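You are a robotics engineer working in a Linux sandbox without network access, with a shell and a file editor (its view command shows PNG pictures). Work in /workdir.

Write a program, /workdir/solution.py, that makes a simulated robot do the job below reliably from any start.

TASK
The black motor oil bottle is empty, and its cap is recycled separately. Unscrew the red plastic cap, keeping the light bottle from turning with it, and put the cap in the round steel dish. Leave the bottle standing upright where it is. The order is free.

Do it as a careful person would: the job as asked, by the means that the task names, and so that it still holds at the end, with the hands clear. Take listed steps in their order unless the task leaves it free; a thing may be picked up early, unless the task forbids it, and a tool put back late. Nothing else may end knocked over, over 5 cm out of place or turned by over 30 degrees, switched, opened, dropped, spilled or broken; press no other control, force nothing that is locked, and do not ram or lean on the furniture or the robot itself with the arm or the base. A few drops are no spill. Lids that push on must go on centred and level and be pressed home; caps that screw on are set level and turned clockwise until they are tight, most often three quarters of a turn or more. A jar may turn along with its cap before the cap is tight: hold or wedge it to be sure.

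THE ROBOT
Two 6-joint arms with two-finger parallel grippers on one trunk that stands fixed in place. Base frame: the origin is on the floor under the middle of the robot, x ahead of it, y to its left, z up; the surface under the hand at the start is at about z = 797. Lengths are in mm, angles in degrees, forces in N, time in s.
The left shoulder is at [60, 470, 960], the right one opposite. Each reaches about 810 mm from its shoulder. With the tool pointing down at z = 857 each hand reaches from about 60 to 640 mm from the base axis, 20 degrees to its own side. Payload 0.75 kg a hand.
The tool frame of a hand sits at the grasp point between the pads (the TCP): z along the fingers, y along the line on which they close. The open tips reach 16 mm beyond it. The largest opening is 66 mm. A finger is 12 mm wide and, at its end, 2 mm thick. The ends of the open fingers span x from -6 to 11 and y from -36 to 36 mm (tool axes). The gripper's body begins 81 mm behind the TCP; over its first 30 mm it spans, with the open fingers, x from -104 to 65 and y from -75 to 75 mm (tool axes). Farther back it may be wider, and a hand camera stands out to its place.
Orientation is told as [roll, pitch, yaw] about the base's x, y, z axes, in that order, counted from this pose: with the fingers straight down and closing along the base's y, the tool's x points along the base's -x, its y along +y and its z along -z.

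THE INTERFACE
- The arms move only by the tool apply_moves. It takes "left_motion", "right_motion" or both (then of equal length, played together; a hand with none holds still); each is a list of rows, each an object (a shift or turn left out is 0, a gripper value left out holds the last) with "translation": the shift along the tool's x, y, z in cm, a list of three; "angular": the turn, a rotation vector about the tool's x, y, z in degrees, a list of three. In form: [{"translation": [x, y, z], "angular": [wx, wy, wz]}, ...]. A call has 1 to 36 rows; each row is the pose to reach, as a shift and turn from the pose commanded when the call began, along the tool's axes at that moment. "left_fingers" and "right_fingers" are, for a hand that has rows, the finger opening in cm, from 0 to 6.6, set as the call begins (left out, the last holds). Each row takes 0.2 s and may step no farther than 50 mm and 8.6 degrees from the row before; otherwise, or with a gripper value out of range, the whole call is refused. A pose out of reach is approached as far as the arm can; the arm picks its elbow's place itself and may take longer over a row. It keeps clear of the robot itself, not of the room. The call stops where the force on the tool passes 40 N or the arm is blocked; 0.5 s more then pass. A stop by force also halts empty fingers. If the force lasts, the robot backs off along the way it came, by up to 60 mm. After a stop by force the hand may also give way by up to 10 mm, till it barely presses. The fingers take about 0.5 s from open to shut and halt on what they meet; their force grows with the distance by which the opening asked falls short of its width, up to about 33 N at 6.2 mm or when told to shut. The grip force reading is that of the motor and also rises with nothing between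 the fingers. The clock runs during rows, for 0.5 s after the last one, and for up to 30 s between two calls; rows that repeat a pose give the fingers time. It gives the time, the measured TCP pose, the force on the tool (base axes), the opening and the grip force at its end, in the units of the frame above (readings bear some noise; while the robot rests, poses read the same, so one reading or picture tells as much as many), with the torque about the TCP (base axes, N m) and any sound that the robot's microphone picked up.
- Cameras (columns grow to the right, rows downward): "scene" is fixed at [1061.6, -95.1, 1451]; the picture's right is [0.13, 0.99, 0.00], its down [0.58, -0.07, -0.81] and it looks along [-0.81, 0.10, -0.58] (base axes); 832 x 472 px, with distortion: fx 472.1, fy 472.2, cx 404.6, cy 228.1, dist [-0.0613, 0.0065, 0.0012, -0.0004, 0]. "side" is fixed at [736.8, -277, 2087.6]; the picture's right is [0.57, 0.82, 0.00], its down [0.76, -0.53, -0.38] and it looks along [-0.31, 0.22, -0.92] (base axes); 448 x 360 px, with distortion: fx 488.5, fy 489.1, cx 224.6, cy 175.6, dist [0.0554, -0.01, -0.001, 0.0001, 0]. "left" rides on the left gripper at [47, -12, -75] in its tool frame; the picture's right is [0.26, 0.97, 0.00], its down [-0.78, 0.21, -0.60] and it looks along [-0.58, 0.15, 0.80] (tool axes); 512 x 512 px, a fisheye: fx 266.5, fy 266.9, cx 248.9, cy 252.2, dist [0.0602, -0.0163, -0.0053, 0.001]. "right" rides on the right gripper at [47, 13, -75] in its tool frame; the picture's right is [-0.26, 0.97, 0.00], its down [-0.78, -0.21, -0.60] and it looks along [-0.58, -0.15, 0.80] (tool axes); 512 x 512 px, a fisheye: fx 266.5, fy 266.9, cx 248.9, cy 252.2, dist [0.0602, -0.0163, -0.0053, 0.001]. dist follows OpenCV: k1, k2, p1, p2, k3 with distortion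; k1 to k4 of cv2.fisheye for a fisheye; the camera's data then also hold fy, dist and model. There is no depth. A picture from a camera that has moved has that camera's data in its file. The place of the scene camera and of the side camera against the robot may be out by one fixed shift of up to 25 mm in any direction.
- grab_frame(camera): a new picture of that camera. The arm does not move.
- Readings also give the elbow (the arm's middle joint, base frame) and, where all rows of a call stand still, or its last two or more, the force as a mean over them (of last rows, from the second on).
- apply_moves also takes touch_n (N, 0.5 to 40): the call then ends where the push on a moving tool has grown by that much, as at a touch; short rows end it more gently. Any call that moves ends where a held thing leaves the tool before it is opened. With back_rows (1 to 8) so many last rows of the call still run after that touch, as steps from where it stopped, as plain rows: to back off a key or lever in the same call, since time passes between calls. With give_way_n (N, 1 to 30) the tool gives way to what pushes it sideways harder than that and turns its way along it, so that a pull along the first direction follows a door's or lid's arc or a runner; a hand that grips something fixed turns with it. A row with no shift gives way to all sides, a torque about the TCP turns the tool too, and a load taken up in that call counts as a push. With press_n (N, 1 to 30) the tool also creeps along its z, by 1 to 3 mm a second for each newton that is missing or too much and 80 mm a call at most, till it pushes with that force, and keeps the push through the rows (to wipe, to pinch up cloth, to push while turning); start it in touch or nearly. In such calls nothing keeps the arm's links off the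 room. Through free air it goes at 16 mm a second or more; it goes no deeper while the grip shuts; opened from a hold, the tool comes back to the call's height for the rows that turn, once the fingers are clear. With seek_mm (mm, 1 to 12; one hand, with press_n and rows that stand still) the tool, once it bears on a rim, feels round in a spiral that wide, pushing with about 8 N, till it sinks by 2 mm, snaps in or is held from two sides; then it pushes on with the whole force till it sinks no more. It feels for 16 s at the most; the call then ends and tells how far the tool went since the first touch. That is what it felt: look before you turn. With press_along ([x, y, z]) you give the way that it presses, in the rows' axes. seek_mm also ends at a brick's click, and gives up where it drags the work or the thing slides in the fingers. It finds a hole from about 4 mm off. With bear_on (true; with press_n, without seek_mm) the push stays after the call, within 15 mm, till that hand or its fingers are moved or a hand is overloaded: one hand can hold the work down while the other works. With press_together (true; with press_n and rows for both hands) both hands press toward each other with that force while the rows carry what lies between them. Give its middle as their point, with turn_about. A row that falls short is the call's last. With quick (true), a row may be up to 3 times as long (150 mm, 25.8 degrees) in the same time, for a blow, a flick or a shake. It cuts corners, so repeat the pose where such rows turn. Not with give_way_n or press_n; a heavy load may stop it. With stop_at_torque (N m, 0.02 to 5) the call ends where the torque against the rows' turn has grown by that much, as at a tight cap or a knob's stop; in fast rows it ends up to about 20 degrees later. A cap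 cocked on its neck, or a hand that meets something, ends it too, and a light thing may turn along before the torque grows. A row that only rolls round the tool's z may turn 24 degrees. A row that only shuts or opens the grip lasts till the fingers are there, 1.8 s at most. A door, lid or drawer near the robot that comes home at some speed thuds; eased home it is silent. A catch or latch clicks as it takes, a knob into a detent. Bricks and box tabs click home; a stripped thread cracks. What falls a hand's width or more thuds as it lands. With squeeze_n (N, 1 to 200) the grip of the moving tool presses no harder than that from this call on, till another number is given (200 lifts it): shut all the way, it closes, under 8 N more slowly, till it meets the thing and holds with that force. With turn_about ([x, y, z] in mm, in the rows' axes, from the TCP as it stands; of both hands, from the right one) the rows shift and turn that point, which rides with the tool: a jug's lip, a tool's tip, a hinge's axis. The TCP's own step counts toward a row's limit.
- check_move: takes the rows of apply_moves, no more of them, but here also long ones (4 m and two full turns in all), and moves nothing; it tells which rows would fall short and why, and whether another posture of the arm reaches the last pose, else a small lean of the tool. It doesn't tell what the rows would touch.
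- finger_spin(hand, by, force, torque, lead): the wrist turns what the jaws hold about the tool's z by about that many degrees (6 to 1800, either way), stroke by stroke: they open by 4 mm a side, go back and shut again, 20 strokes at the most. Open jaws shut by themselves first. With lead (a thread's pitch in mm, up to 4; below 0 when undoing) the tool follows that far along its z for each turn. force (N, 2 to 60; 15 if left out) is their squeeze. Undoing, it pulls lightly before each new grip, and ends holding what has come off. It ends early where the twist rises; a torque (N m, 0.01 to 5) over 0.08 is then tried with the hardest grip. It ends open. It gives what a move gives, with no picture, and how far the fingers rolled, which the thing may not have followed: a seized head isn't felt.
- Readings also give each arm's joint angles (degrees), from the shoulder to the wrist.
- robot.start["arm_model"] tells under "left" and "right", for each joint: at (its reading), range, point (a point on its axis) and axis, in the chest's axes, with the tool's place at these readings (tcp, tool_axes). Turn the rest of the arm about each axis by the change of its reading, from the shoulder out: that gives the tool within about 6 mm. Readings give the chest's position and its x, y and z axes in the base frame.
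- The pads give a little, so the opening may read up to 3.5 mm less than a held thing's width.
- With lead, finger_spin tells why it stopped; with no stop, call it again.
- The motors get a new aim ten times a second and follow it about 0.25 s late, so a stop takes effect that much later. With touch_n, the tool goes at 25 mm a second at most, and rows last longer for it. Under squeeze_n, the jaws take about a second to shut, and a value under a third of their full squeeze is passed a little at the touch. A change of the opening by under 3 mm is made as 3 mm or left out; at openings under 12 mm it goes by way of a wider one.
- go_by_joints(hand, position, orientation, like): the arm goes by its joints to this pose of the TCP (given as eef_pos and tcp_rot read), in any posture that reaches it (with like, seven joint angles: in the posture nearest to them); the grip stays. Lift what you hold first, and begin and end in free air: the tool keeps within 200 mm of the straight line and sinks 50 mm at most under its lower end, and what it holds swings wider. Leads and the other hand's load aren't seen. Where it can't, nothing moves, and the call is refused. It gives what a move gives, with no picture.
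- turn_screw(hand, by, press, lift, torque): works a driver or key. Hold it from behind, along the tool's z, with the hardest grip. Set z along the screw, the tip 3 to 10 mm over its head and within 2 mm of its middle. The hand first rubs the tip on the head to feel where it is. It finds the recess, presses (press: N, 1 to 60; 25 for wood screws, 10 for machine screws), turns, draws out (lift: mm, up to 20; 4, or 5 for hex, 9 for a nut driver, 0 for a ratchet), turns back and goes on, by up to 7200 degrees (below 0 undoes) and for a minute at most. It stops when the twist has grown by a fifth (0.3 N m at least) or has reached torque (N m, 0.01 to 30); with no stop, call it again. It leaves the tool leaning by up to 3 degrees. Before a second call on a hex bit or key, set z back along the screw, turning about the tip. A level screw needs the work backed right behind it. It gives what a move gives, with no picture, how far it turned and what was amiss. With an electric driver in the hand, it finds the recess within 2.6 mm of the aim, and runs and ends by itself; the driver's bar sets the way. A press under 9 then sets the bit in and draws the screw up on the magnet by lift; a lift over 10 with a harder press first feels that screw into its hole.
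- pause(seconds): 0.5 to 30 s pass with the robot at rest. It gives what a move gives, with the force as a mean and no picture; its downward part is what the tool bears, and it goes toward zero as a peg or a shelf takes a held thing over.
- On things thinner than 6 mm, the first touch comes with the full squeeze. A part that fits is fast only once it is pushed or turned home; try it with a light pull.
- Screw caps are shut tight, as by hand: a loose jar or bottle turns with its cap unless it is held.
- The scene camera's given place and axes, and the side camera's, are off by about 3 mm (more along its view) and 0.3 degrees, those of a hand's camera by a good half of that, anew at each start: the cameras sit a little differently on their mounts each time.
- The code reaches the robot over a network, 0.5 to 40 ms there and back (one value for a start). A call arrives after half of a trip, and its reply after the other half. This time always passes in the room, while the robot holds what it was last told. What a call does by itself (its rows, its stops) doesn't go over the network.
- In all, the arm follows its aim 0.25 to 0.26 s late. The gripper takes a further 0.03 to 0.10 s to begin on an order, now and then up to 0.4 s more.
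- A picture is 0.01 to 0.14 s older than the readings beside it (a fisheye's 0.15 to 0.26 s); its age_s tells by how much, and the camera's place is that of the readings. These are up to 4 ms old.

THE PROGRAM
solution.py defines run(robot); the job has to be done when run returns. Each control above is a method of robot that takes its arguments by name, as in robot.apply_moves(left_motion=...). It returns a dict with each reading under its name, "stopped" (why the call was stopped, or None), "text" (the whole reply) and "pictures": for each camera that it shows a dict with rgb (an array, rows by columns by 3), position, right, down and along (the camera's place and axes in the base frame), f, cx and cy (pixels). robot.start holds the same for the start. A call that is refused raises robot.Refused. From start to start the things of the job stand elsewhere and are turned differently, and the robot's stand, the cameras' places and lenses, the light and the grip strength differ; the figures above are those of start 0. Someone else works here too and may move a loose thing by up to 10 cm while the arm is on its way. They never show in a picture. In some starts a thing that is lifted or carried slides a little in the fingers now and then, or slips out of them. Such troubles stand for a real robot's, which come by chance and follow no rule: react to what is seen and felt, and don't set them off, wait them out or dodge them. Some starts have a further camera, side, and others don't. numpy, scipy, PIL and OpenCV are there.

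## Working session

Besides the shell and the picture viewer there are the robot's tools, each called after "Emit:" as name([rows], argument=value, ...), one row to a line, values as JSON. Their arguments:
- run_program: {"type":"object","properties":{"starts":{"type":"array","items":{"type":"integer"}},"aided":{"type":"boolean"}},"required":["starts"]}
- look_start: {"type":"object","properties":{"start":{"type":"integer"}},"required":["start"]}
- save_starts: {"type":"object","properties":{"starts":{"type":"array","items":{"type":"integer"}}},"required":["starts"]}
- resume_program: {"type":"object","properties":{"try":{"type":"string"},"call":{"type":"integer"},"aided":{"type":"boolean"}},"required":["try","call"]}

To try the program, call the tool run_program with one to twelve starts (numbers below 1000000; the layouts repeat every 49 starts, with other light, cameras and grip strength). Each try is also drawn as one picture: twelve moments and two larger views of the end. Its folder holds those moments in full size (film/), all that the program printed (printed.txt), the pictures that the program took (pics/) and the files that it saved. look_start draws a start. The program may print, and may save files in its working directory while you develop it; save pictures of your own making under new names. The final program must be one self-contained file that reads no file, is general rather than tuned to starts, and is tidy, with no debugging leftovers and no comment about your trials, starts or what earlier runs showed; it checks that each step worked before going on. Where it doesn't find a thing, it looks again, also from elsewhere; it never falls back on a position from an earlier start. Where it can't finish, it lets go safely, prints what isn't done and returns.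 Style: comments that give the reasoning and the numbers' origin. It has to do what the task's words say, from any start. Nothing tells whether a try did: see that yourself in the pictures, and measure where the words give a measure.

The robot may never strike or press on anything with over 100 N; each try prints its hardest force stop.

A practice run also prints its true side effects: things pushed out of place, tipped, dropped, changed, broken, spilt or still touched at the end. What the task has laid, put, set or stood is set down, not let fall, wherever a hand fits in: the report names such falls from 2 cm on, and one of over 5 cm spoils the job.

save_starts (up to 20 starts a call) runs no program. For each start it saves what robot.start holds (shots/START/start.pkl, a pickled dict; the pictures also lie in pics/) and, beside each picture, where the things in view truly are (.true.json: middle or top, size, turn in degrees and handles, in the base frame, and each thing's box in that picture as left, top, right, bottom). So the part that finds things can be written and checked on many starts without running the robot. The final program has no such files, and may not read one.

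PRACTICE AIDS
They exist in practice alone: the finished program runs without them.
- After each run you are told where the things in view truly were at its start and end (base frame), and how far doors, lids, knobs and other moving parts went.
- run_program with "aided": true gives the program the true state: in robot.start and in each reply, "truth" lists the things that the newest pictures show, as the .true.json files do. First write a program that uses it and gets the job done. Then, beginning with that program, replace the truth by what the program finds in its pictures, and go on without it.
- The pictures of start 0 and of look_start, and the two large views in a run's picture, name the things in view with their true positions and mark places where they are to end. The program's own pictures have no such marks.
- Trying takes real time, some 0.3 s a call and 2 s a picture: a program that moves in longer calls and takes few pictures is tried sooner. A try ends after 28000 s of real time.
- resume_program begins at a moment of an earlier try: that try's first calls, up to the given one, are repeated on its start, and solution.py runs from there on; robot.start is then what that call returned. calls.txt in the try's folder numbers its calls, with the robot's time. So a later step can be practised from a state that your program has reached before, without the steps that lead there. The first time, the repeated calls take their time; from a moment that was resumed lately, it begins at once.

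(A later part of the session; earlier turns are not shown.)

Emit:
run_program(starts=[5,15,16,17,18,19,20,21,22,23,24,25], aided=true)

```text
start 5: the program ran to its end; ended at 142 s after 120 calls; force stops 0; side effects: none; picture: runs/013_start5/film.png
truly, at the start (base frame, mm): motor oil bottle middle [283.0, 77.0, 908.0], turned -62.0 degrees; lid middle [283.0, 77.0, 1012.0], turned -62.0 degrees; steel parts dish middle [569.0, -44.0, 818.0], turned 159.0 degrees
truly, at the end (base frame, mm): motor oil bottle middle [286.0, 72.0, 909.0], turned -62.0 degrees; lid middle [575.0, -44.0, 822.0], turned 178.0 degrees; steel parts dish middle [569.0, -44.0, 818.0], turned 159.0 degrees
truly, parts that move: lockout tail cap turns from 0 (shut) to 90 (open) degrees: 0 at the start, 0 to 0 on the way, 0 at the end
The cap lies in the dish.

start 15: the program ran to its end; ended at 185 s after 146 calls; force stops 0; side effects: none; picture: runs/013_start15/film.png
truly, at the start (base frame, mm): motor oil bottle middle [456.0, 163.0, 908.0], turned 20.0 degrees; lid middle [456.0, 163.0, 1012.0], turned 20.0 degrees; steel parts dish middle [593.0, -94.0, 818.0], turned -139.0 degrees
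truly, at the end (base frame, mm): motor oil bottle middle [460.0, 164.0, 908.0], turned 20.0 degrees; lid middle [598.0, -91.0, 822.0], turned -76.0 degrees; steel parts dish middle [593.0, -94.0, 818.0], turned -139.0 degrees
truly, parts that move: lockout tail cap turns from 0 (shut) to 90 (open) degrees: 0 at the start, 0 to 0 on the way, 0 at the end
The cap lies in the dish.

start 16: the program ran to its end; ended at 146 s after 131 calls; force stops 0; side effects: none; picture: runs/013_start16/film.png
truly, at the start (base frame, mm): motor oil bottle middle [438.0, 70.0, 908.0], turned -14.0 degrees; lid middle [438.0, 70.0, 1012.0], turned -14.0 degrees; steel parts dish middle [585.0, -164.0, 818.0], turned 163.0 degrees
truly, at the end (base frame, mm): motor oil bottle middle [441.0, 71.0, 908.0], turned -15.0 degrees; lid middle [586.0, -170.0, 822.0], turned -112.0 degrees; steel parts dish middle [585.0, -164.0, 818.0], turned 164.0 degrees
truly, parts that move: lockout tail cap turns from 0 (shut) to 90 (open) degrees: 0 at the start, 0 to 0 on the way, 0 at the end
The cap lies in the dish.

start 17: the program ran to its end; ended at 205 s after 178 calls; force stops 0; side effects: none; picture: runs/013_start17/film.png
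truly, at the start (base frame, mm): motor oil bottle middle [511.0, 73.0, 908.0], turned 50.0 degrees; lid middle [511.0, 73.0, 1012.0], turned 50.0 degrees; steel parts dish middle [643.0, -148.0, 818.0], turned 2.0 degrees
truly, at the end (base frame, mm): motor oil bottle middle [512.0, 75.0, 908.0], turned 49.0 degrees; lid middle [645.0, -145.0, 822.0], turned -17.0 degrees; steel parts dish middle [643.0, -148.0, 818.0], turned 3.0 degrees
truly, parts that move: lockout tail cap turns from 0 (shut) to 90 (open) degrees: 0 at the start, 0 to 0 on the way, 0 at the end; flashlight button slides from 0 (shut) to 2 (open) mm: -0 at the start, -0 to -0 on the way, -0 at the end
The cap lies in the dish.

start 18: the program ran to its end; ended at 138 s after 117 calls; force stops 0; side effects: none; picture: runs/013_start18/film.png
truly, at the start (base frame, mm): motor oil bottle middle [427.0, 18.0, 908.0], turned -90.0 degrees; lid middle [427.0, 18.0, 1012.0], turned -90.0 degrees; steel parts dish middle [646.0, -218.0, 818.0], turned -79.0 degrees
truly, at the end (base frame, mm): motor oil bottle middle [428.0, 15.0, 908.0], turned -90.0 degrees; lid middle [646.0, -217.0, 822.0], turned 169.0 degrees; steel parts dish middle [646.0, -218.0, 818.0], turned -79.0 degrees
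truly, parts that move: lockout tail cap turns from 0 (shut) to 90 (open) degrees: 0 at the start, 0 to 0 on the way, 0 at the end
The cap lies in the dish.

start 19: the program ran to its end; ended at 183 s after 150 calls; force stops 0; side effects: none; picture: runs/013_start19/film.png
truly, at the start (base frame, mm): motor oil bottle middle [452.0, 66.0, 908.0], turned -138.0 degrees; lid middle [452.0, 66.0, 1012.0], turned -138.0 degrees; steel parts dish middle [589.0, -111.0, 818.0], turned 177.0 degrees
truly, at the end (base frame, mm): motor oil bottle middle [453.0, 69.0, 908.0], turned -138.0 degrees; lid middle [589.0, -109.0, 822.0], turned 103.0 degrees; steel parts dish middle [589.0, -111.0, 818.0], turned 177.0 degrees
truly, parts that move: lockout tail cap turns from 0 (shut) to 90 (open) degrees: 0 at the start, 0 to 0 on the way, 0 at the end
The cap lies in the dish.

start 20: the program ran to its end; ended at 132 s after 111 calls; force stops 0; side effects: none; picture: runs/013_start20/film.png
truly, at the start (base frame, mm): motor oil bottle middle [385.0, 39.0, 908.0], turned 51.0 degrees; lid middle [385.0, 39.0, 1012.0], turned 51.0 degrees; steel parts dish middle [583.0, -2.0, 818.0], turned -137.0 degrees
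truly, at the end (base frame, mm): motor oil bottle middle [382.0, 38.0, 909.0], turned 52.0 degrees; lid middle [576.0, -7.0, 822.0], turned -68.0 degrees; steel parts dish middle [583.0, -2.0, 818.0], turned -137.0 degrees
truly, parts that move: lockout tail cap turns from 0 (shut) to 90 (open) degrees: 0 at the start, 0 to 0 on the way, 0 at the end
The cap lies in the dish.

start 21: the program ran to its end; ended at 145 s after 117 calls; force stops 0; side effects: none; picture: runs/013_start21/film.png
truly, at the start (base frame, mm): motor oil bottle middle [423.0, 68.0, 908.0], turned -86.0 degrees; lid middle [423.0, 68.0, 1012.0], turned -86.0 degrees; steel parts dish middle [574.0, 23.0, 818.0], turned -149.0 degrees
truly, at the end (base frame, mm): motor oil bottle middle [420.0, 71.0, 909.0], turned -88.0 degrees; lid middle [567.0, 29.0, 822.0], turned 169.0 degrees; steel parts dish middle [575.0, 26.0, 818.0], turned -145.0 degrees
truly, parts that move: lockout tail cap turns from 0 (shut) to 90 (open) degrees: 0 at the start, 0 to 0 on the way, 0 at the end
The cap lies in the dish.

start 22: the program ran to its end; ended at 167 s after 153 calls; force stops 0; side effects: none; picture: runs/013_start22/film.png
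truly, at the start (base frame, mm): motor oil bottle middle [429.0, 72.0, 908.0], turned 8.0 degrees; lid middle [429.0, 72.0, 1012.0], turned 8.0 degrees; steel parts dish middle [719.0, -158.0, 818.0], turned 12.0 degrees
truly, at the end (base frame, mm): motor oil bottle middle [432.0, 69.0, 909.0], turned 8.0 degrees; lid middle [712.0, -161.0, 822.0], turned -124.0 degrees; steel parts dish middle [718.0, -159.0, 818.0], turned 14.0 degrees
truly, parts that move: flashlight button slides from 0 (shut) to 2 (open) mm: -0 at the start, -0 to -0 on the way, -0 at the end; lockout tail cap turns from 0 (shut) to 90 (open) degrees: 0 at the start, 0 to 0 on the way, 0 at the end
The cap lies in the dish.

start 23: the program ran to its end; ended at 156 s after 119 calls; force stops 0; side effects: none; picture: runs/013_start23/film.png
truly, at the start (base frame, mm): motor oil bottle middle [477.0, 188.0, 908.0], turned -171.0 degrees; lid middle [477.0, 188.0, 1012.0], turned -171.0 degrees; steel parts dish middle [647.0, -69.0, 818.0], turned -176.0 degrees
truly, at the end (base frame, mm): motor oil bottle middle [479.0, 186.0, 909.0], turned -170.0 degrees; lid middle [638.0, -79.0, 822.0], turned 58.0 degrees; steel parts dish middle [647.0, -69.0, 818.0], turned -176.0 degrees
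truly, parts that move: lockout tail cap turns from 0 (shut) to 90 (open) degrees: 0 at the start, 0 to 0 on the way, 0 at the end
The cap lies in the dish.

start 24: the program ran to its end; ended at 139 s after 118 calls; force stops 0; side effects: none; picture: runs/013_start24/film.png
truly, at the start (base frame, mm): motor oil bottle middle [491.0, -30.0, 908.0], turned -19.0 degrees; lid middle [491.0, -30.0, 1012.0], turned -20.0 degrees; steel parts dish middle [657.0, -189.0, 818.0], turned 5.0 degrees
truly, at the end (base frame, mm): motor oil bottle middle [491.0, -31.0, 909.0], turned -20.0 degrees; lid middle [656.0, -188.0, 822.0], turned -107.0 degrees; steel parts dish middle [658.0, -190.0, 818.0], turned 5.0 degrees
truly, parts that move: lockout tail cap turns from 0 (shut) to 90 (open) degrees: 0 at the start, 0 to 0 on the way, 0 at the end
The cap lies in the dish.

start 25: the program ran to its end; ended at 171 s after 155 calls; force stops 0; side effects: none; picture: runs/013_start25/film.png
truly, at the start (base frame, mm): motor oil bottle middle [330.0, 90.0, 908.0], turned 0.0 degrees; lid middle [330.0, 90.0, 1012.0], turned 0.0 degrees; steel parts dish middle [596.0, -32.0, 818.0], turned -73.0 degrees; sponge middle [610.0, 180.0, 813.0]
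truly, at the end (base frame, mm): motor oil bottle middle [331.0, 87.0, 909.0], turned 0.0 degrees; lid middle [589.0, -37.0, 822.0], turned -119.0 degrees; steel parts dish middle [596.0, -33.0, 818.0], turned -73.0 degrees
truly, parts that move: flashlight button slides from 0 (shut) to 2 (open) mm: -0 at the start, -0 to -0 on the way, -0 at the end; lockout tail cap turns from 0 (shut) to 90 (open) degrees: 0 at the start, 0 to 0 on the way, 0 at the end
The cap lies in the dish.
```

Emit:
run_program(starts=[26,27,28,29,30,31,32,33,34,35], aided=true)

```text
start 26: the program ran to its end; ended at 180 s after 150 calls; force stops 0; side effects: none; picture: runs/014_start26/film.png
truly, at the start (base frame, mm): motor oil bottle middle [338.0, -52.0, 908.0], turned -158.0 degrees; lid middle [338.0, -52.0, 1012.0], turned -159.0 degrees; steel parts dish middle [675.0, -220.0, 818.0], turned 179.0 degrees
truly, at the end (base frame, mm): motor oil bottle middle [339.0, -51.0, 908.0], turned -159.0 degrees; lid middle [677.0, -215.0, 822.0], turned 105.0 degrees; steel parts dish middle [675.0, -220.0, 818.0], turned 179.0 degrees
truly, parts that move: lockout tail cap turns from 0 (shut) to 90 (open) degrees: 0 at the start, 0 to 0 on the way, 0 at the end; flashlight button slides from 0 (shut) to 2 (open) mm: -0 at the start, -0 to -0 on the way, -0 at the end
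The cap lies in the dish.

start 27: the program ran to its end; ended at 145 s after 132 calls; force stops 0; side effects: none; picture: runs/014_start27/film.png
truly, at the start (base frame, mm): motor oil bottle middle [482.0, 37.0, 908.0], turned 146.0 degrees; lid middle [482.0, 37.0, 1012.0], turned 146.0 degrees; steel parts dish middle [631.0, -159.0, 818.0], turned -133.0 degrees
truly, at the end (base frame, mm): motor oil bottle middle [483.0, 36.0, 909.0], turned 147.0 degrees; lid middle [631.0, -158.0, 822.0], turned 60.0 degrees; steel parts dish middle [631.0, -159.0, 818.0], turned -133.0 degrees
truly, parts that move: lockout tail cap turns from 0 (shut) to 90 (open) degrees: 0 at the start, 0 to 0 on the way, 0 at the end
The cap lies in the dish.

start 28: the program ran to its end; ended at 126 s after 108 calls; force stops 0; side effects: none; picture: runs/014_start28/film.png
truly, at the start (base frame, mm): motor oil bottle middle [405.0, -1.0, 908.0], turned -101.0 degrees; lid middle [405.0, -1.0, 1012.0], turned -101.0 degrees; steel parts dish middle [660.0, -146.0, 818.0], turned 148.0 degrees
truly, at the end (base frame, mm): motor oil bottle middle [407.0, -4.0, 909.0], turned -100.0 degrees; lid middle [660.0, -142.0, 822.0], turned 151.0 degrees; steel parts dish middle [660.0, -147.0, 818.0], turned 148.0 degrees
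truly, parts that move: flashlight button slides from 0 (shut) to 2 (open) mm: -0 at the start, -0 to -0 on the way, -0 at the end; lockout tail cap turns from 0 (shut) to 90 (open) degrees: 0 at the start, 0 to 0 on the way, 0 at the end
The cap lies in the dish.

start 29: the program ran to its end; ended at 198 s after 175 calls; force stops 0; side effects: none; picture: runs/014_start29/film.png
truly, at the start (base frame, mm): motor oil bottle middle [443.0, -18.0, 908.0], turned -152.0 degrees; lid middle [443.0, -18.0, 1012.0], turned -152.0 degrees; steel parts dish middle [691.0, -152.0, 818.0], turned 163.0 degrees
truly, at the end (base frame, mm): motor oil bottle middle [448.0, -21.0, 909.0], turned -152.0 degrees; lid middle [676.0, -162.0, 822.0], turned 163.0 degrees; steel parts dish middle [691.0, -152.0, 818.0], turned 163.0 degrees
truly, parts that move: lockout tail cap turns from 0 (shut) to 90 (open) degrees: 0 at the start, 0 to 0 on the way, 0 at the end; flashlight button slides from 0 (shut) to 2 (open) mm: -0 at the start, -0 to -0 on the way, -0 at the end
The cap lies in the dish.

start 30: the program ran to its end; ended at 179 s after 152 calls; force stops 0; side effects: none; picture: runs/014_start30/film.png
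truly, at the start (base frame, mm): motor oil bottle middle [453.0, 77.0, 908.0], turned -125.0 degrees; lid middle [453.0, 77.0, 1012.0], turned -125.0 degrees; steel parts dish middle [683.0, -118.0, 818.0], turned 75.0 degrees
truly, at the end (base frame, mm): motor oil bottle middle [455.0, 76.0, 908.0], turned -124.0 degrees; lid middle [669.0, -125.0, 822.0], turned 145.0 degrees; steel parts dish middle [683.0, -118.0, 818.0], turned 75.0 degrees
truly, parts that move: lockout tail cap turns from 0 (shut) to 90 (open) degrees: 0 at the start, 0 to 0 on the way, 0 at the end
The cap lies in the dish.

start 31: the program ran to its end; ended at 169 s after 152 calls; force stops 0; side effects: none; picture: runs/014_start31/film.png
truly, at the start (base frame, mm): motor oil bottle middle [345.0, 123.0, 908.0], turned -68.0 degrees; lid middle [345.0, 123.0, 1012.0], turned -68.0 degrees; steel parts dish middle [620.0, -124.0, 818.0], turned 59.0 degrees
truly, at the end (base frame, mm): motor oil bottle middle [344.0, 119.0, 909.0], turned -67.0 degrees; lid middle [621.0, -126.0, 822.0], turned -169.0 degrees; steel parts dish middle [620.0, -124.0, 818.0], turned 59.0 degrees
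truly, parts that move: lockout tail cap turns from 0 (shut) to 90 (open) degrees: 0 at the start, 0 to 0 on the way, 0 at the end
The cap lies in the dish.

start 32: the program ran to its end; ended at 175 s after 156 calls; force stops 0; side effects: none; picture: runs/014_start32/film.png
truly, at the start (base frame, mm): motor oil bottle middle [464.0, 52.0, 908.0], turned 130.0 degrees; lid middle [464.0, 52.0, 1012.0], turned 130.0 degrees; steel parts dish middle [716.0, -156.0, 818.0], turned 71.0 degrees
truly, at the end (base frame, mm): motor oil bottle middle [466.0, 49.0, 908.0], turned 130.0 degrees; lid middle [706.0, -159.0, 822.0], turned -4.0 degrees; steel parts dish middle [715.0, -156.0, 818.0], turned 71.0 degrees
truly, parts that move: lockout tail cap turns from 0 (shut) to 90 (open) degrees: 0 at the start, 0 to 0 on the way, 0 at the end
The cap lies in the dish.

start 33: the program ran to its end; ended at 136 s after 115 calls; force stops 0; side effects: none; picture: runs/014_start33/film.png
truly, at the start (base frame, mm): motor oil bottle middle [362.0, -2.0, 908.0], turned -125.0 degrees; lid middle [362.0, -2.0, 1012.0], turned -125.0 degrees; steel parts dish middle [543.0, -71.0, 818.0], turned 44.0 degrees
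truly, at the end (base frame, mm): motor oil bottle middle [359.0, -3.0, 908.0], turned -124.0 degrees; lid middle [544.0, -67.0, 822.0], turned 138.0 degrees; steel parts dish middle [543.0, -71.0, 818.0], turned 44.0 degrees
truly, parts that move: lockout tail cap turns from 0 (shut) to 90 (open) degrees: 0 at the start, 0 to 0 on the way, 0 at the end
The cap lies in the dish.

start 34: the program ran to its end; ended at 140 s after 117 calls; force stops 0; side effects: none; picture: runs/014_start34/film.png
truly, at the start (base frame, mm): motor oil bottle middle [379.0, 30.0, 908.0], turned -175.0 degrees; lid middle [379.0, 30.0, 1012.0], turned -175.0 degrees; steel parts dish middle [576.0, -55.0, 818.0], turned -119.0 degrees
truly, at the end (base frame, mm): motor oil bottle middle [380.0, 30.0, 909.0], turned -174.0 degrees; lid middle [574.0, -54.0, 822.0], turned 86.0 degrees; steel parts dish middle [576.0, -55.0, 818.0], turned -119.0 degrees
truly, parts that move: flashlight button slides from 0 (shut) to 2 (open) mm: -0 at the start, -0 to -0 on the way, -0 at the end; lockout tail cap turns from 0 (shut) to 90 (open) degrees: 0 at the start, 0 to 0 on the way, 0 at the end
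The cap lies in the dish.

start 35: the program ran to its end; ended at 175 s after 161 calls; force stops 0; side effects: none; picture: runs/014_start35/film.png
truly, at the start (base frame, mm): motor oil bottle middle [482.0, 60.0, 908.0], turned 6.0 degrees; lid middle [482.0, 60.0, 1012.0], turned 6.0 degrees; steel parts dish middle [633.0, -154.0, 818.0], turned -79.0 degrees
truly, at the end (base frame, mm): motor oil bottle middle [484.0, 60.0, 908.0], turned 6.0 degrees; lid middle [634.0, -162.0, 822.0], turned -59.0 degrees; steel parts dish middle [634.0, -156.0, 818.0], turned -82.0 degrees
truly, parts that move: flashlight button slides from 0 (shut) to 2 (open) mm: -0 at the start, -0 to -0 on the way, -0 at the end; lockout tail cap turns from 0 (shut) to 90 (open) degrees: 0 at the start, 0 to 0 on the way, 0 at the end
The cap lies in the dish.
```

```bash
cd /workdir && ls && ls dev src runs && cat dev/mk.sh && wc -l src/* && cat src/a_head.py src/b_view.py
```

```text
dev
pics
runs
shots
solution.py
src
start0
dev:
cam0.py
common.py
crop.py
e1.py
e2.py
e3.py
e4.py
e5.py
e6.py
edit.py
err0.py
fing.py
fitfr.py
fitfr2.py
fitfr3.py
fitfr4.py
lib0.py
logv.py
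m0.png
m1.png
m2.png
mk.sh
mont.py
ov.py
plat.py
shape.py
shape2.py
summ.py
t_bare.py
t_dish.py
t_dish2.py
t_find.py
t_plan.py
t_plan2.py
t_relog.py
tail.py
v.png

runs:
003_start0
004_start0
004_start8
005_start14
005_start2
005_start7
006_start0
007_start0
008_start28
008_start3
009_start0
010_start0
011_start0
011_start13
011_start6
011_start8
012_start1
012_start10
012_start11
012_start12
012_start14
012_start2
012_start3
012_start4
012_start5
012_start6
012_start7
012_start9
013_start15
013_start16
013_start17
013_start18
013_start19
013_start20
013_start21
013_start22
013_start23
013_start24
013_start25
013_start5
014_start26
014_start27
014_start28
014_start29
014_start30
014_start31
014_start32
014_start33
014_start34
014_start35

src:
a_head.py
b_view.py
c_find.py
d_arm.py
e_plan.py
f_job.py
#!/bin/bash
cd /workdir; cat src/[a-f]_*.py > solution.py
for f in "$@"; do cat dev/$f.py >> solution.py; done
python -c "import ast;ast.parse(open('solution.py').read())"; wc -l solution.py
   89 src/a_head.py
  219 src/b_view.py
  164 src/c_find.py
  178 src/d_arm.py
  285 src/e_plan.py
  429 src/f_job.py
 1364 total
"""Unscrew the red cap of the oil bottle and put it in the steel dish.

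One hand holds the bottle across its thin side where it stands. The other grips the cap
from aslant and swings round the cap's axis, stroke by stroke, with a light pull after each
stroke to feel whether the cap is off. The cap is then set down in the dish.

Units: mm, degrees, N. A pose is a pair (position, rotation matrix) in the base frame.
"""
import itertools
from collections import namedtuple

import cv2
import numpy as np
from scipy.spatial.transform import Rotation

# ----------------------------------------------------------------------------------------
# Geometry
# ----------------------------------------------------------------------------------------

UP = np.array([0.0, 0.0, 1.0])
TOOL_DOWN = np.diag([-1.0, 1.0, -1.0])  # the tool's axes at roll = pitch = yaw = 0


class Trouble(Exception):
    """A step did not work; the message says what was seen or felt."""


def turn(vector):
    """Rotation matrices for rotation vectors in degrees."""
    return Rotation.from_rotvec(np.array(vector, float), degrees=True).as_matrix()


def turn_of(matrix):
    return Rotation.from_matrix(matrix).as_rotvec(degrees=True)


def about(axis, angle):
    """Rotation matrices about the base's x, y or z (axis 0, 1 or 2)."""
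    i, j = (axis + 1) % 3, (axis + 2) % 3
    matrix = np.zeros(np.shape(angle) + (3, 3))
    matrix[..., axis, axis] = 1
    matrix[..., i, i] = matrix[..., j, j] = np.cos(np.radians(angle))
    matrix[..., j, i] = np.sin(np.radians(angle))
    matrix[..., i, j] = -matrix[..., j, i]
    return matrix


def heading(azimuth):
    return about(2, azimuth)[..., 0]


def azimuth_of(vector):
    return np.degrees(np.arctan2(vector[..., 1], vector[..., 0]))


def aim(azimuth, lean):
    """The tool pointing towards `azimuth`, `lean` from straight down, closing level."""
    return about(2, azimuth) @ about(1, -np.asarray(lean, float)) @ TOOL_DOWN


def wrap(angle, period=360.0):
    return (angle + period / 2) % period - period / 2


def length(vector):
    return np.linalg.norm(vector, axis=-1)


def unit(vector):
    return vector / (length(vector)[..., None] + 1e-12)


def at_height(point, z):
    return np.array([point[0], point[1], z], float)


def seen_from(frame, pose):
    """The pose in the axes of `frame`, which is a pose too."""
    return (pose[0] - frame[0]) @ frame[1], frame[1].T @ pose[1]


def box_distance(points, middle, half_size):
    return length(np.maximum(np.abs(points - middle) - half_size, 0))


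def between(start, end, part):
    """The pose that lies this part of the way from `start` to `end`."""
    return (start[0] + part * (end[0] - start[0]),
            turn(part * turn_of(end[1] @ start[1].T)) @ start[1])
# ----------------------------------------------------------------------------------------
# Pictures and outlines
# ----------------------------------------------------------------------------------------

class View:
    """One picture with its camera model and the two channels that the fits work on."""

    def __init__(self, picture):
        self.eye = np.array(picture["position"], float)
        self.axes = np.array([picture["right"], picture["down"], picture["along"]], float)
        self.focal = np.array([picture["f"], picture.get("fy", picture["f"])], float)
        self.centre = np.array([picture["cx"], picture["cy"]], float)
        self.dist = np.array(picture.get("dist", np.zeros(5)), float)
        self.fisheye = picture.get("model") == "fisheye"
        rgb = cv2.GaussianBlur(np.asarray(picture["rgb"])[..., :3].astype(np.float32), (0, 0), 0.7)
        # Room and table are mostly grey, so the bright pixels give the colour cast.
        grey = rgb.mean(axis=2)
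        cast = np.median(rgb[grey >= np.percentile(grey, 60)], axis=0)
        self.rgb = (rgb * (cast.mean() / cast)).astype(np.float32)
        red, green, blue = self.rgb.transpose(2, 0, 1)
        self.grey = grey
        # Orange and wood lose by their yellow part; the ratio does not depend on the light.
        self.red = np.maximum(red - green - np.maximum(green - blue, 0), 0)
        self.redness = (red - green - np.abs(green - blue)) / (red + green + 20)
        self.free = np.ones(grey.shape, np.uint8)  # 0 where the hand hides the room

    def project(self, points):
        x, y, z = np.moveaxis((np.asarray(points) - self.eye) @ self.axes.T, -1, 0)
        k = self.dist
        if self.fisheye:
            r = np.hypot(x, y) + 1e-9
            t = np.minimum(np.arctan2(r, z), 1.5)
            scale = t * (1 + k[0] * t**2 + k[1] * t**4 + k[2] * t**6 + k[3] * t**8) / r
            u, v = x * scale, y * scale
        else:
            x, y = x / np.maximum(z, 1), y / np.maximum(z, 1)
            r2 = np.minimum(x * x + y * y, 2.0)  # the polynomial folds back far outside
            scale = 1 + k[0] * r2 + k[1] * r2**2 + k[4] * r2**3
            u = x * scale + 2 * k[2] * x * y + k[3] * (r2 + 2 * x * x)
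            v = y * scale + k[2] * (r2 + 2 * y * y) + 2 * k[3] * x * y
        return np.stack([u, v], axis=-1) * self.focal + self.centre

    def ray(self, pixel):
        undistort = cv2.fisheye.undistortPoints if self.fisheye else cv2.undistortPoints
        flat = ((np.asarray(pixel, float) - self.centre) / self.focal).reshape(1, 1, 2)
        ray = np.append(undistort(flat, np.eye(3), self.dist)[0, 0], 1) @ self.axes
        return ray / length(ray)

    def sample(self, channel, pixels):
        if not pixels.size:
            return np.zeros(pixels.shape[:-1])
        pixels = np.clip(pixels, -1e4, 1e4).astype(np.float32)
        return cv2.remap(channel, pixels[..., 0], pixels[..., 1], cv2.INTER_LINEAR)

    def sees(self, pixels):
        return self.sample(self.free, pixels) > 0

    def hide(self, points):
        """Marks the hull of these points, and 6 pixels round it, as hidden."""
        hull = cv2.convexHull(self.project(points).astype(np.int32))
        cv2.fillConvexPoly(self.free, hull, 0)
        cv2.polylines(self.free, [hull], True, 0, 12)

    def pixels_per_mm(self, point):
        return self.focal[0] / length(point - self.eye)


class Shape:
    """A body lofted from level rings (z, half length, half width, superellipse exponent)."""

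    def __init__(self, rings, step):
        self.rings = rings = np.array(rings, float)
        along = np.append(0, np.cumsum(length(np.diff(rings[:, :2], axis=0))))
        levels = np.union1d(along, np.arange(step / 2, along[-1], step))
        z, a, b, n = (np.interp(levels, along, column)[:, None] for column in rings.T)
        t = np.linspace(0, 2 * np.pi, 64, endpoint=False)
        r = (np.abs(np.cos(t)) ** n + np.abs(np.sin(t)) ** n) ** (-1 / n)
        self.points = p = np.stack([a * r * np.cos(t), b * r * np.sin(t), z + 0 * t], axis=-1)
        normals = np.cross(np.roll(p, -1, axis=1) - np.roll(p, 1, axis=1), np.gradient(p, axis=0))
        normals[0], normals[-1] = -UP, UP
        self.normals = normals / length(normals)[..., None]

    def contains(self, points, inset):
        x, y, z = np.moveaxis(points, -1, 0)
        a, b, n = (np.interp(z, self.rings[:, 0], column) for column in self.rings.T[1:])
        level = np.abs(x / (a - inset)) ** n + np.abs(y / (b - inset)) ** n
        return (level < 1) & (z > self.rings[0, 0] + inset) & (z < self.rings[-1, 0] - inset)

    def outline(self, eye):
        """Points and normals where the surface turns away from the eye."""
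        both = np.concatenate([self.points, self.normals], axis=-1)
        facing = np.sum((self.points - eye) * self.normals, axis=-1)
        found = []
        for p, q, f, g in ((both, np.roll(both, 1, axis=1), facing, np.roll(facing, 1, axis=1)),
                           (both[1:], both[:-1], facing[1:], facing[:-1])):
            cut = f * g < 0
            found.append(p[cut] + (q[cut] - p[cut]) * (f[cut] / (f[cut] - g[cut]))[:, None])
        found = np.concatenate(found)
        return found[:, :3], found[:, 3:]


# The things, measured in pictures. Bottle and cap share an origin in the middle of the shut
# cap; x runs along the bottle's long side.
TABLE_Z = 797.0
CAP_RADIUS, CAP_HALF_HEIGHT = 20.0, 11.0
CAP_Z = TABLE_Z + 215.0
DISH_RADIUS, FLOOR_RADIUS, DISH_DEPTH = 74.0, 62.5, 28.0
DISH_FLOOR_Z = TABLE_Z + 14.0  # the dish stands on a foot
CAP = Shape([(-11.3, 19, 19, 2), (-10.8, 19.4, 19.4, 2), (9.8, 19.4, 19.4, 2), (11.3, 18, 18, 2)], 3)
BOTTLE = Shape([(-215, 55, 25, 4.7), (-212, 57.5, 26.5, 4.7), (-205, 58.5, 27.4, 4.7),
                (-70, 58.5, 27.4, 4.7), (-62, 57, 27, 4.3), (-54, 52, 25, 4.2), (-46, 43.2, 23, 3.8),
                (-38, 34.5, 22, 3.6), (-30, 26, 21.6, 2.9), (-22, 19.2, 19, 2),
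                (-14, 15.6, 15.6, 2), (8, 15.6, 15.6, 2)], 5)


def outline_of(*shapes):
    """An edge model: for an eye in the thing's own frame it gives the edge points in sight,
    the directions from their dark or red side to the other, and which lie on the cap."""

    def model(eye):
        found = []
        for shape in shapes:
            points, normals = shape.outline(eye)
            # The cap shows against the bottle, but the bottle does not show against itself.
            steps = np.arange(4 if shape is CAP else -160, 160, 4.0)
            probes = points[:, None] + steps[:, None] * unit(eye - points)[:, None]
            keep = np.ones(len(points), bool)
            for other in shapes:
                if not (shape is CAP and other is CAP):
                    inset = 0.7 if other is shape else 0 if shape is CAP else -2
                    keep &= ~other.contains(probes, inset).any(axis=1)
            # One point for every 4 mm keeps finely meshed corners from outweighing the rest.
            index = np.flatnonzero(keep)
            index = index[np.unique(np.floor(points[index] / 4), axis=0, return_index=True)[1]]
            found.append((points[index], normals[index], np.full(len(index), shape is CAP)))
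        return [np.concatenate(part) for part in zip(*found)]

    return model


SHUT_BOTTLE, OPEN_BOTTLE, LOOSE_CAP = outline_of(BOTTLE, CAP), outline_of(BOTTLE), outline_of(CAP)


def dish_edges(eye):
    """The dish's edge model, about the middle of its floor. Its wall shows darker than both
    the table and the floor: where it is in sight, its top and its foot give an edge each."""
    radial = heading(np.arange(0, 360, 5.0))
    rim, foot = DISH_RADIUS * radial + DISH_DEPTH * UP, FLOOR_RADIUS * radial
    way_out = foot + (eye - foot) * DISH_DEPTH / max(eye[2], 1)
    clear = DISH_RADIUS - length(way_out[:, :2])
    seen, hidden = clear > 3, clear < -3  # a hidden foot: the near rim cuts the floor off
    parts = (rim, seen, 1), (foot, seen, -1), (rim, hidden, -1)
    points = np.concatenate([ring[part] for ring, part, _ in parts])
    tangents = np.concatenate([sign * np.cross(UP, radial[part]) for _, part, sign in parts])
    return points, unit(np.cross(tangents, eye - points)), np.zeros(len(points), bool)


def find_edges(view, pose, model, reach):
    """Looks up to `reach` pixels to both sides of the outline for the step from black or
    from red to the background. Gives the outline points that are in view, their outward
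    directions in the picture, the edges' pixels and their strengths (0 to 1)."""
    points, normals, on_cap = model((view.eye - pose[0]) @ pose[1])
    pixels = view.project(pose[0] + points @ pose[1].T)
    outward = unit(view.project(pose[0] + (points + 0.5 * normals) @ pose[1].T) - pixels)
    offsets = np.arange(-reach - 2, reach + 2.1, 0.5)
    lines = pixels[:, None] + offsets[:, None] * outward[:, None]
    # Blur spreads an edge over some 5 pixels, so a full edge is one that changes within 2
    # pixels by 30 % of the cap's red or by 20 % of the brightness around it.
    red, grey = view.sample(view.red, lines), view.sample(view.grey, lines)
    cap_red = max(np.percentile(red[on_cap], 75), 20) if on_cap.any() else 20
    profile = np.where(on_cap[:, None], red / (0.3 * cap_red),
                       -grey / (0.2 * (grey.mean(axis=1, keepdims=True) + 15)))
    step, offsets = profile[:, :-4] - profile[:, 4:], offsets[2:-2]
    peak = np.zeros_like(step, bool)
    peak[:, 1:-1] = (step[:, 1:-1] >= step[:, :-2]) & (step[:, 1:-1] > step[:, 2:])
    merit = peak * np.tanh(step / 2) * np.exp(-0.5 * (offsets / reach) ** 2)
    best = np.clip(merit.argmax(axis=1), 1, len(offsets) - 2)
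    row = np.arange(len(best))
    before, here, after = (step[row, best + i] for i in (-1, 0, 1))
    vertex = np.clip(0.25 * (after - before) / np.maximum(2 * here - before - after, 1e-6), -1, 1)
    edges = pixels + (offsets[best] + vertex)[:, None] * outward
    strength = peak[row, best] * np.clip(1.25 * here - 0.25, 0, 1)
    seen = view.sees(lines[:, [0, lines.shape[1] // 2, -1]]).all(axis=1)
    return points[seen], outward[seen], edges[seen], strength[seen], on_cap[seen]


class Fit:
    """Fits the pose of an edge model to the edges in one view, starting from `guess`, which is
    good to `doubt` (three mm values along the columns of `axes`, three degree values about them).

    pose: the result. support: the number of outline points that lie on an edge; share:
    their part of the outline in view; cap_share: the same for the cap alone."""

    def __init__(self, view, model, guess, doubt, reaches, axes=np.eye(3)):
        def moved(change):
            return guess[0] + axes @ change[:3], turn(axes @ change[3:]) @ guess[1]

        def misfit(change):
            position, rotation = moved(change)
            return np.sum((view.project(position + points @ rotation.T) - edges) * outward, axis=1)

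        prior = np.diag(1 / np.square(doubt))
        change = np.zeros(6)
        for reach in reaches:
            points, outward, edges, strength, on_cap = find_edges(view, moved(change), model, reach)
            for _ in range(3):
                error = misfit(change)
                slope = np.stack([misfit(change + d) - error for d in np.eye(6) * 0.05], 1) / 0.05
                # Cauchy weights drop foreign edges. Neighbouring points share their errors,
                # so each counts as good to 2 pixels only; the cap's edge is the cleaner one.
                weight = strength * (1 + on_cap) / (1 + (2.5 * error / reach) ** 2) / 2.0**2
                normal = slope.T @ (weight[:, None] * slope) + prior
                change -= np.linalg.solve(normal, slope.T @ (weight * error) + prior @ change)
        self.pose = moved(change)
        slack = max(1.0, 0.7 * view.pixels_per_mm(self.pose[0]))
        hits = strength * np.exp(-0.5 * (misfit(change) / slack) ** 2)
        self.support = hits.sum()
        self.share = self.support / max(len(hits), 20)
        self.cap_share = hits[on_cap].sum() / max(on_cap.sum(), 10)
```

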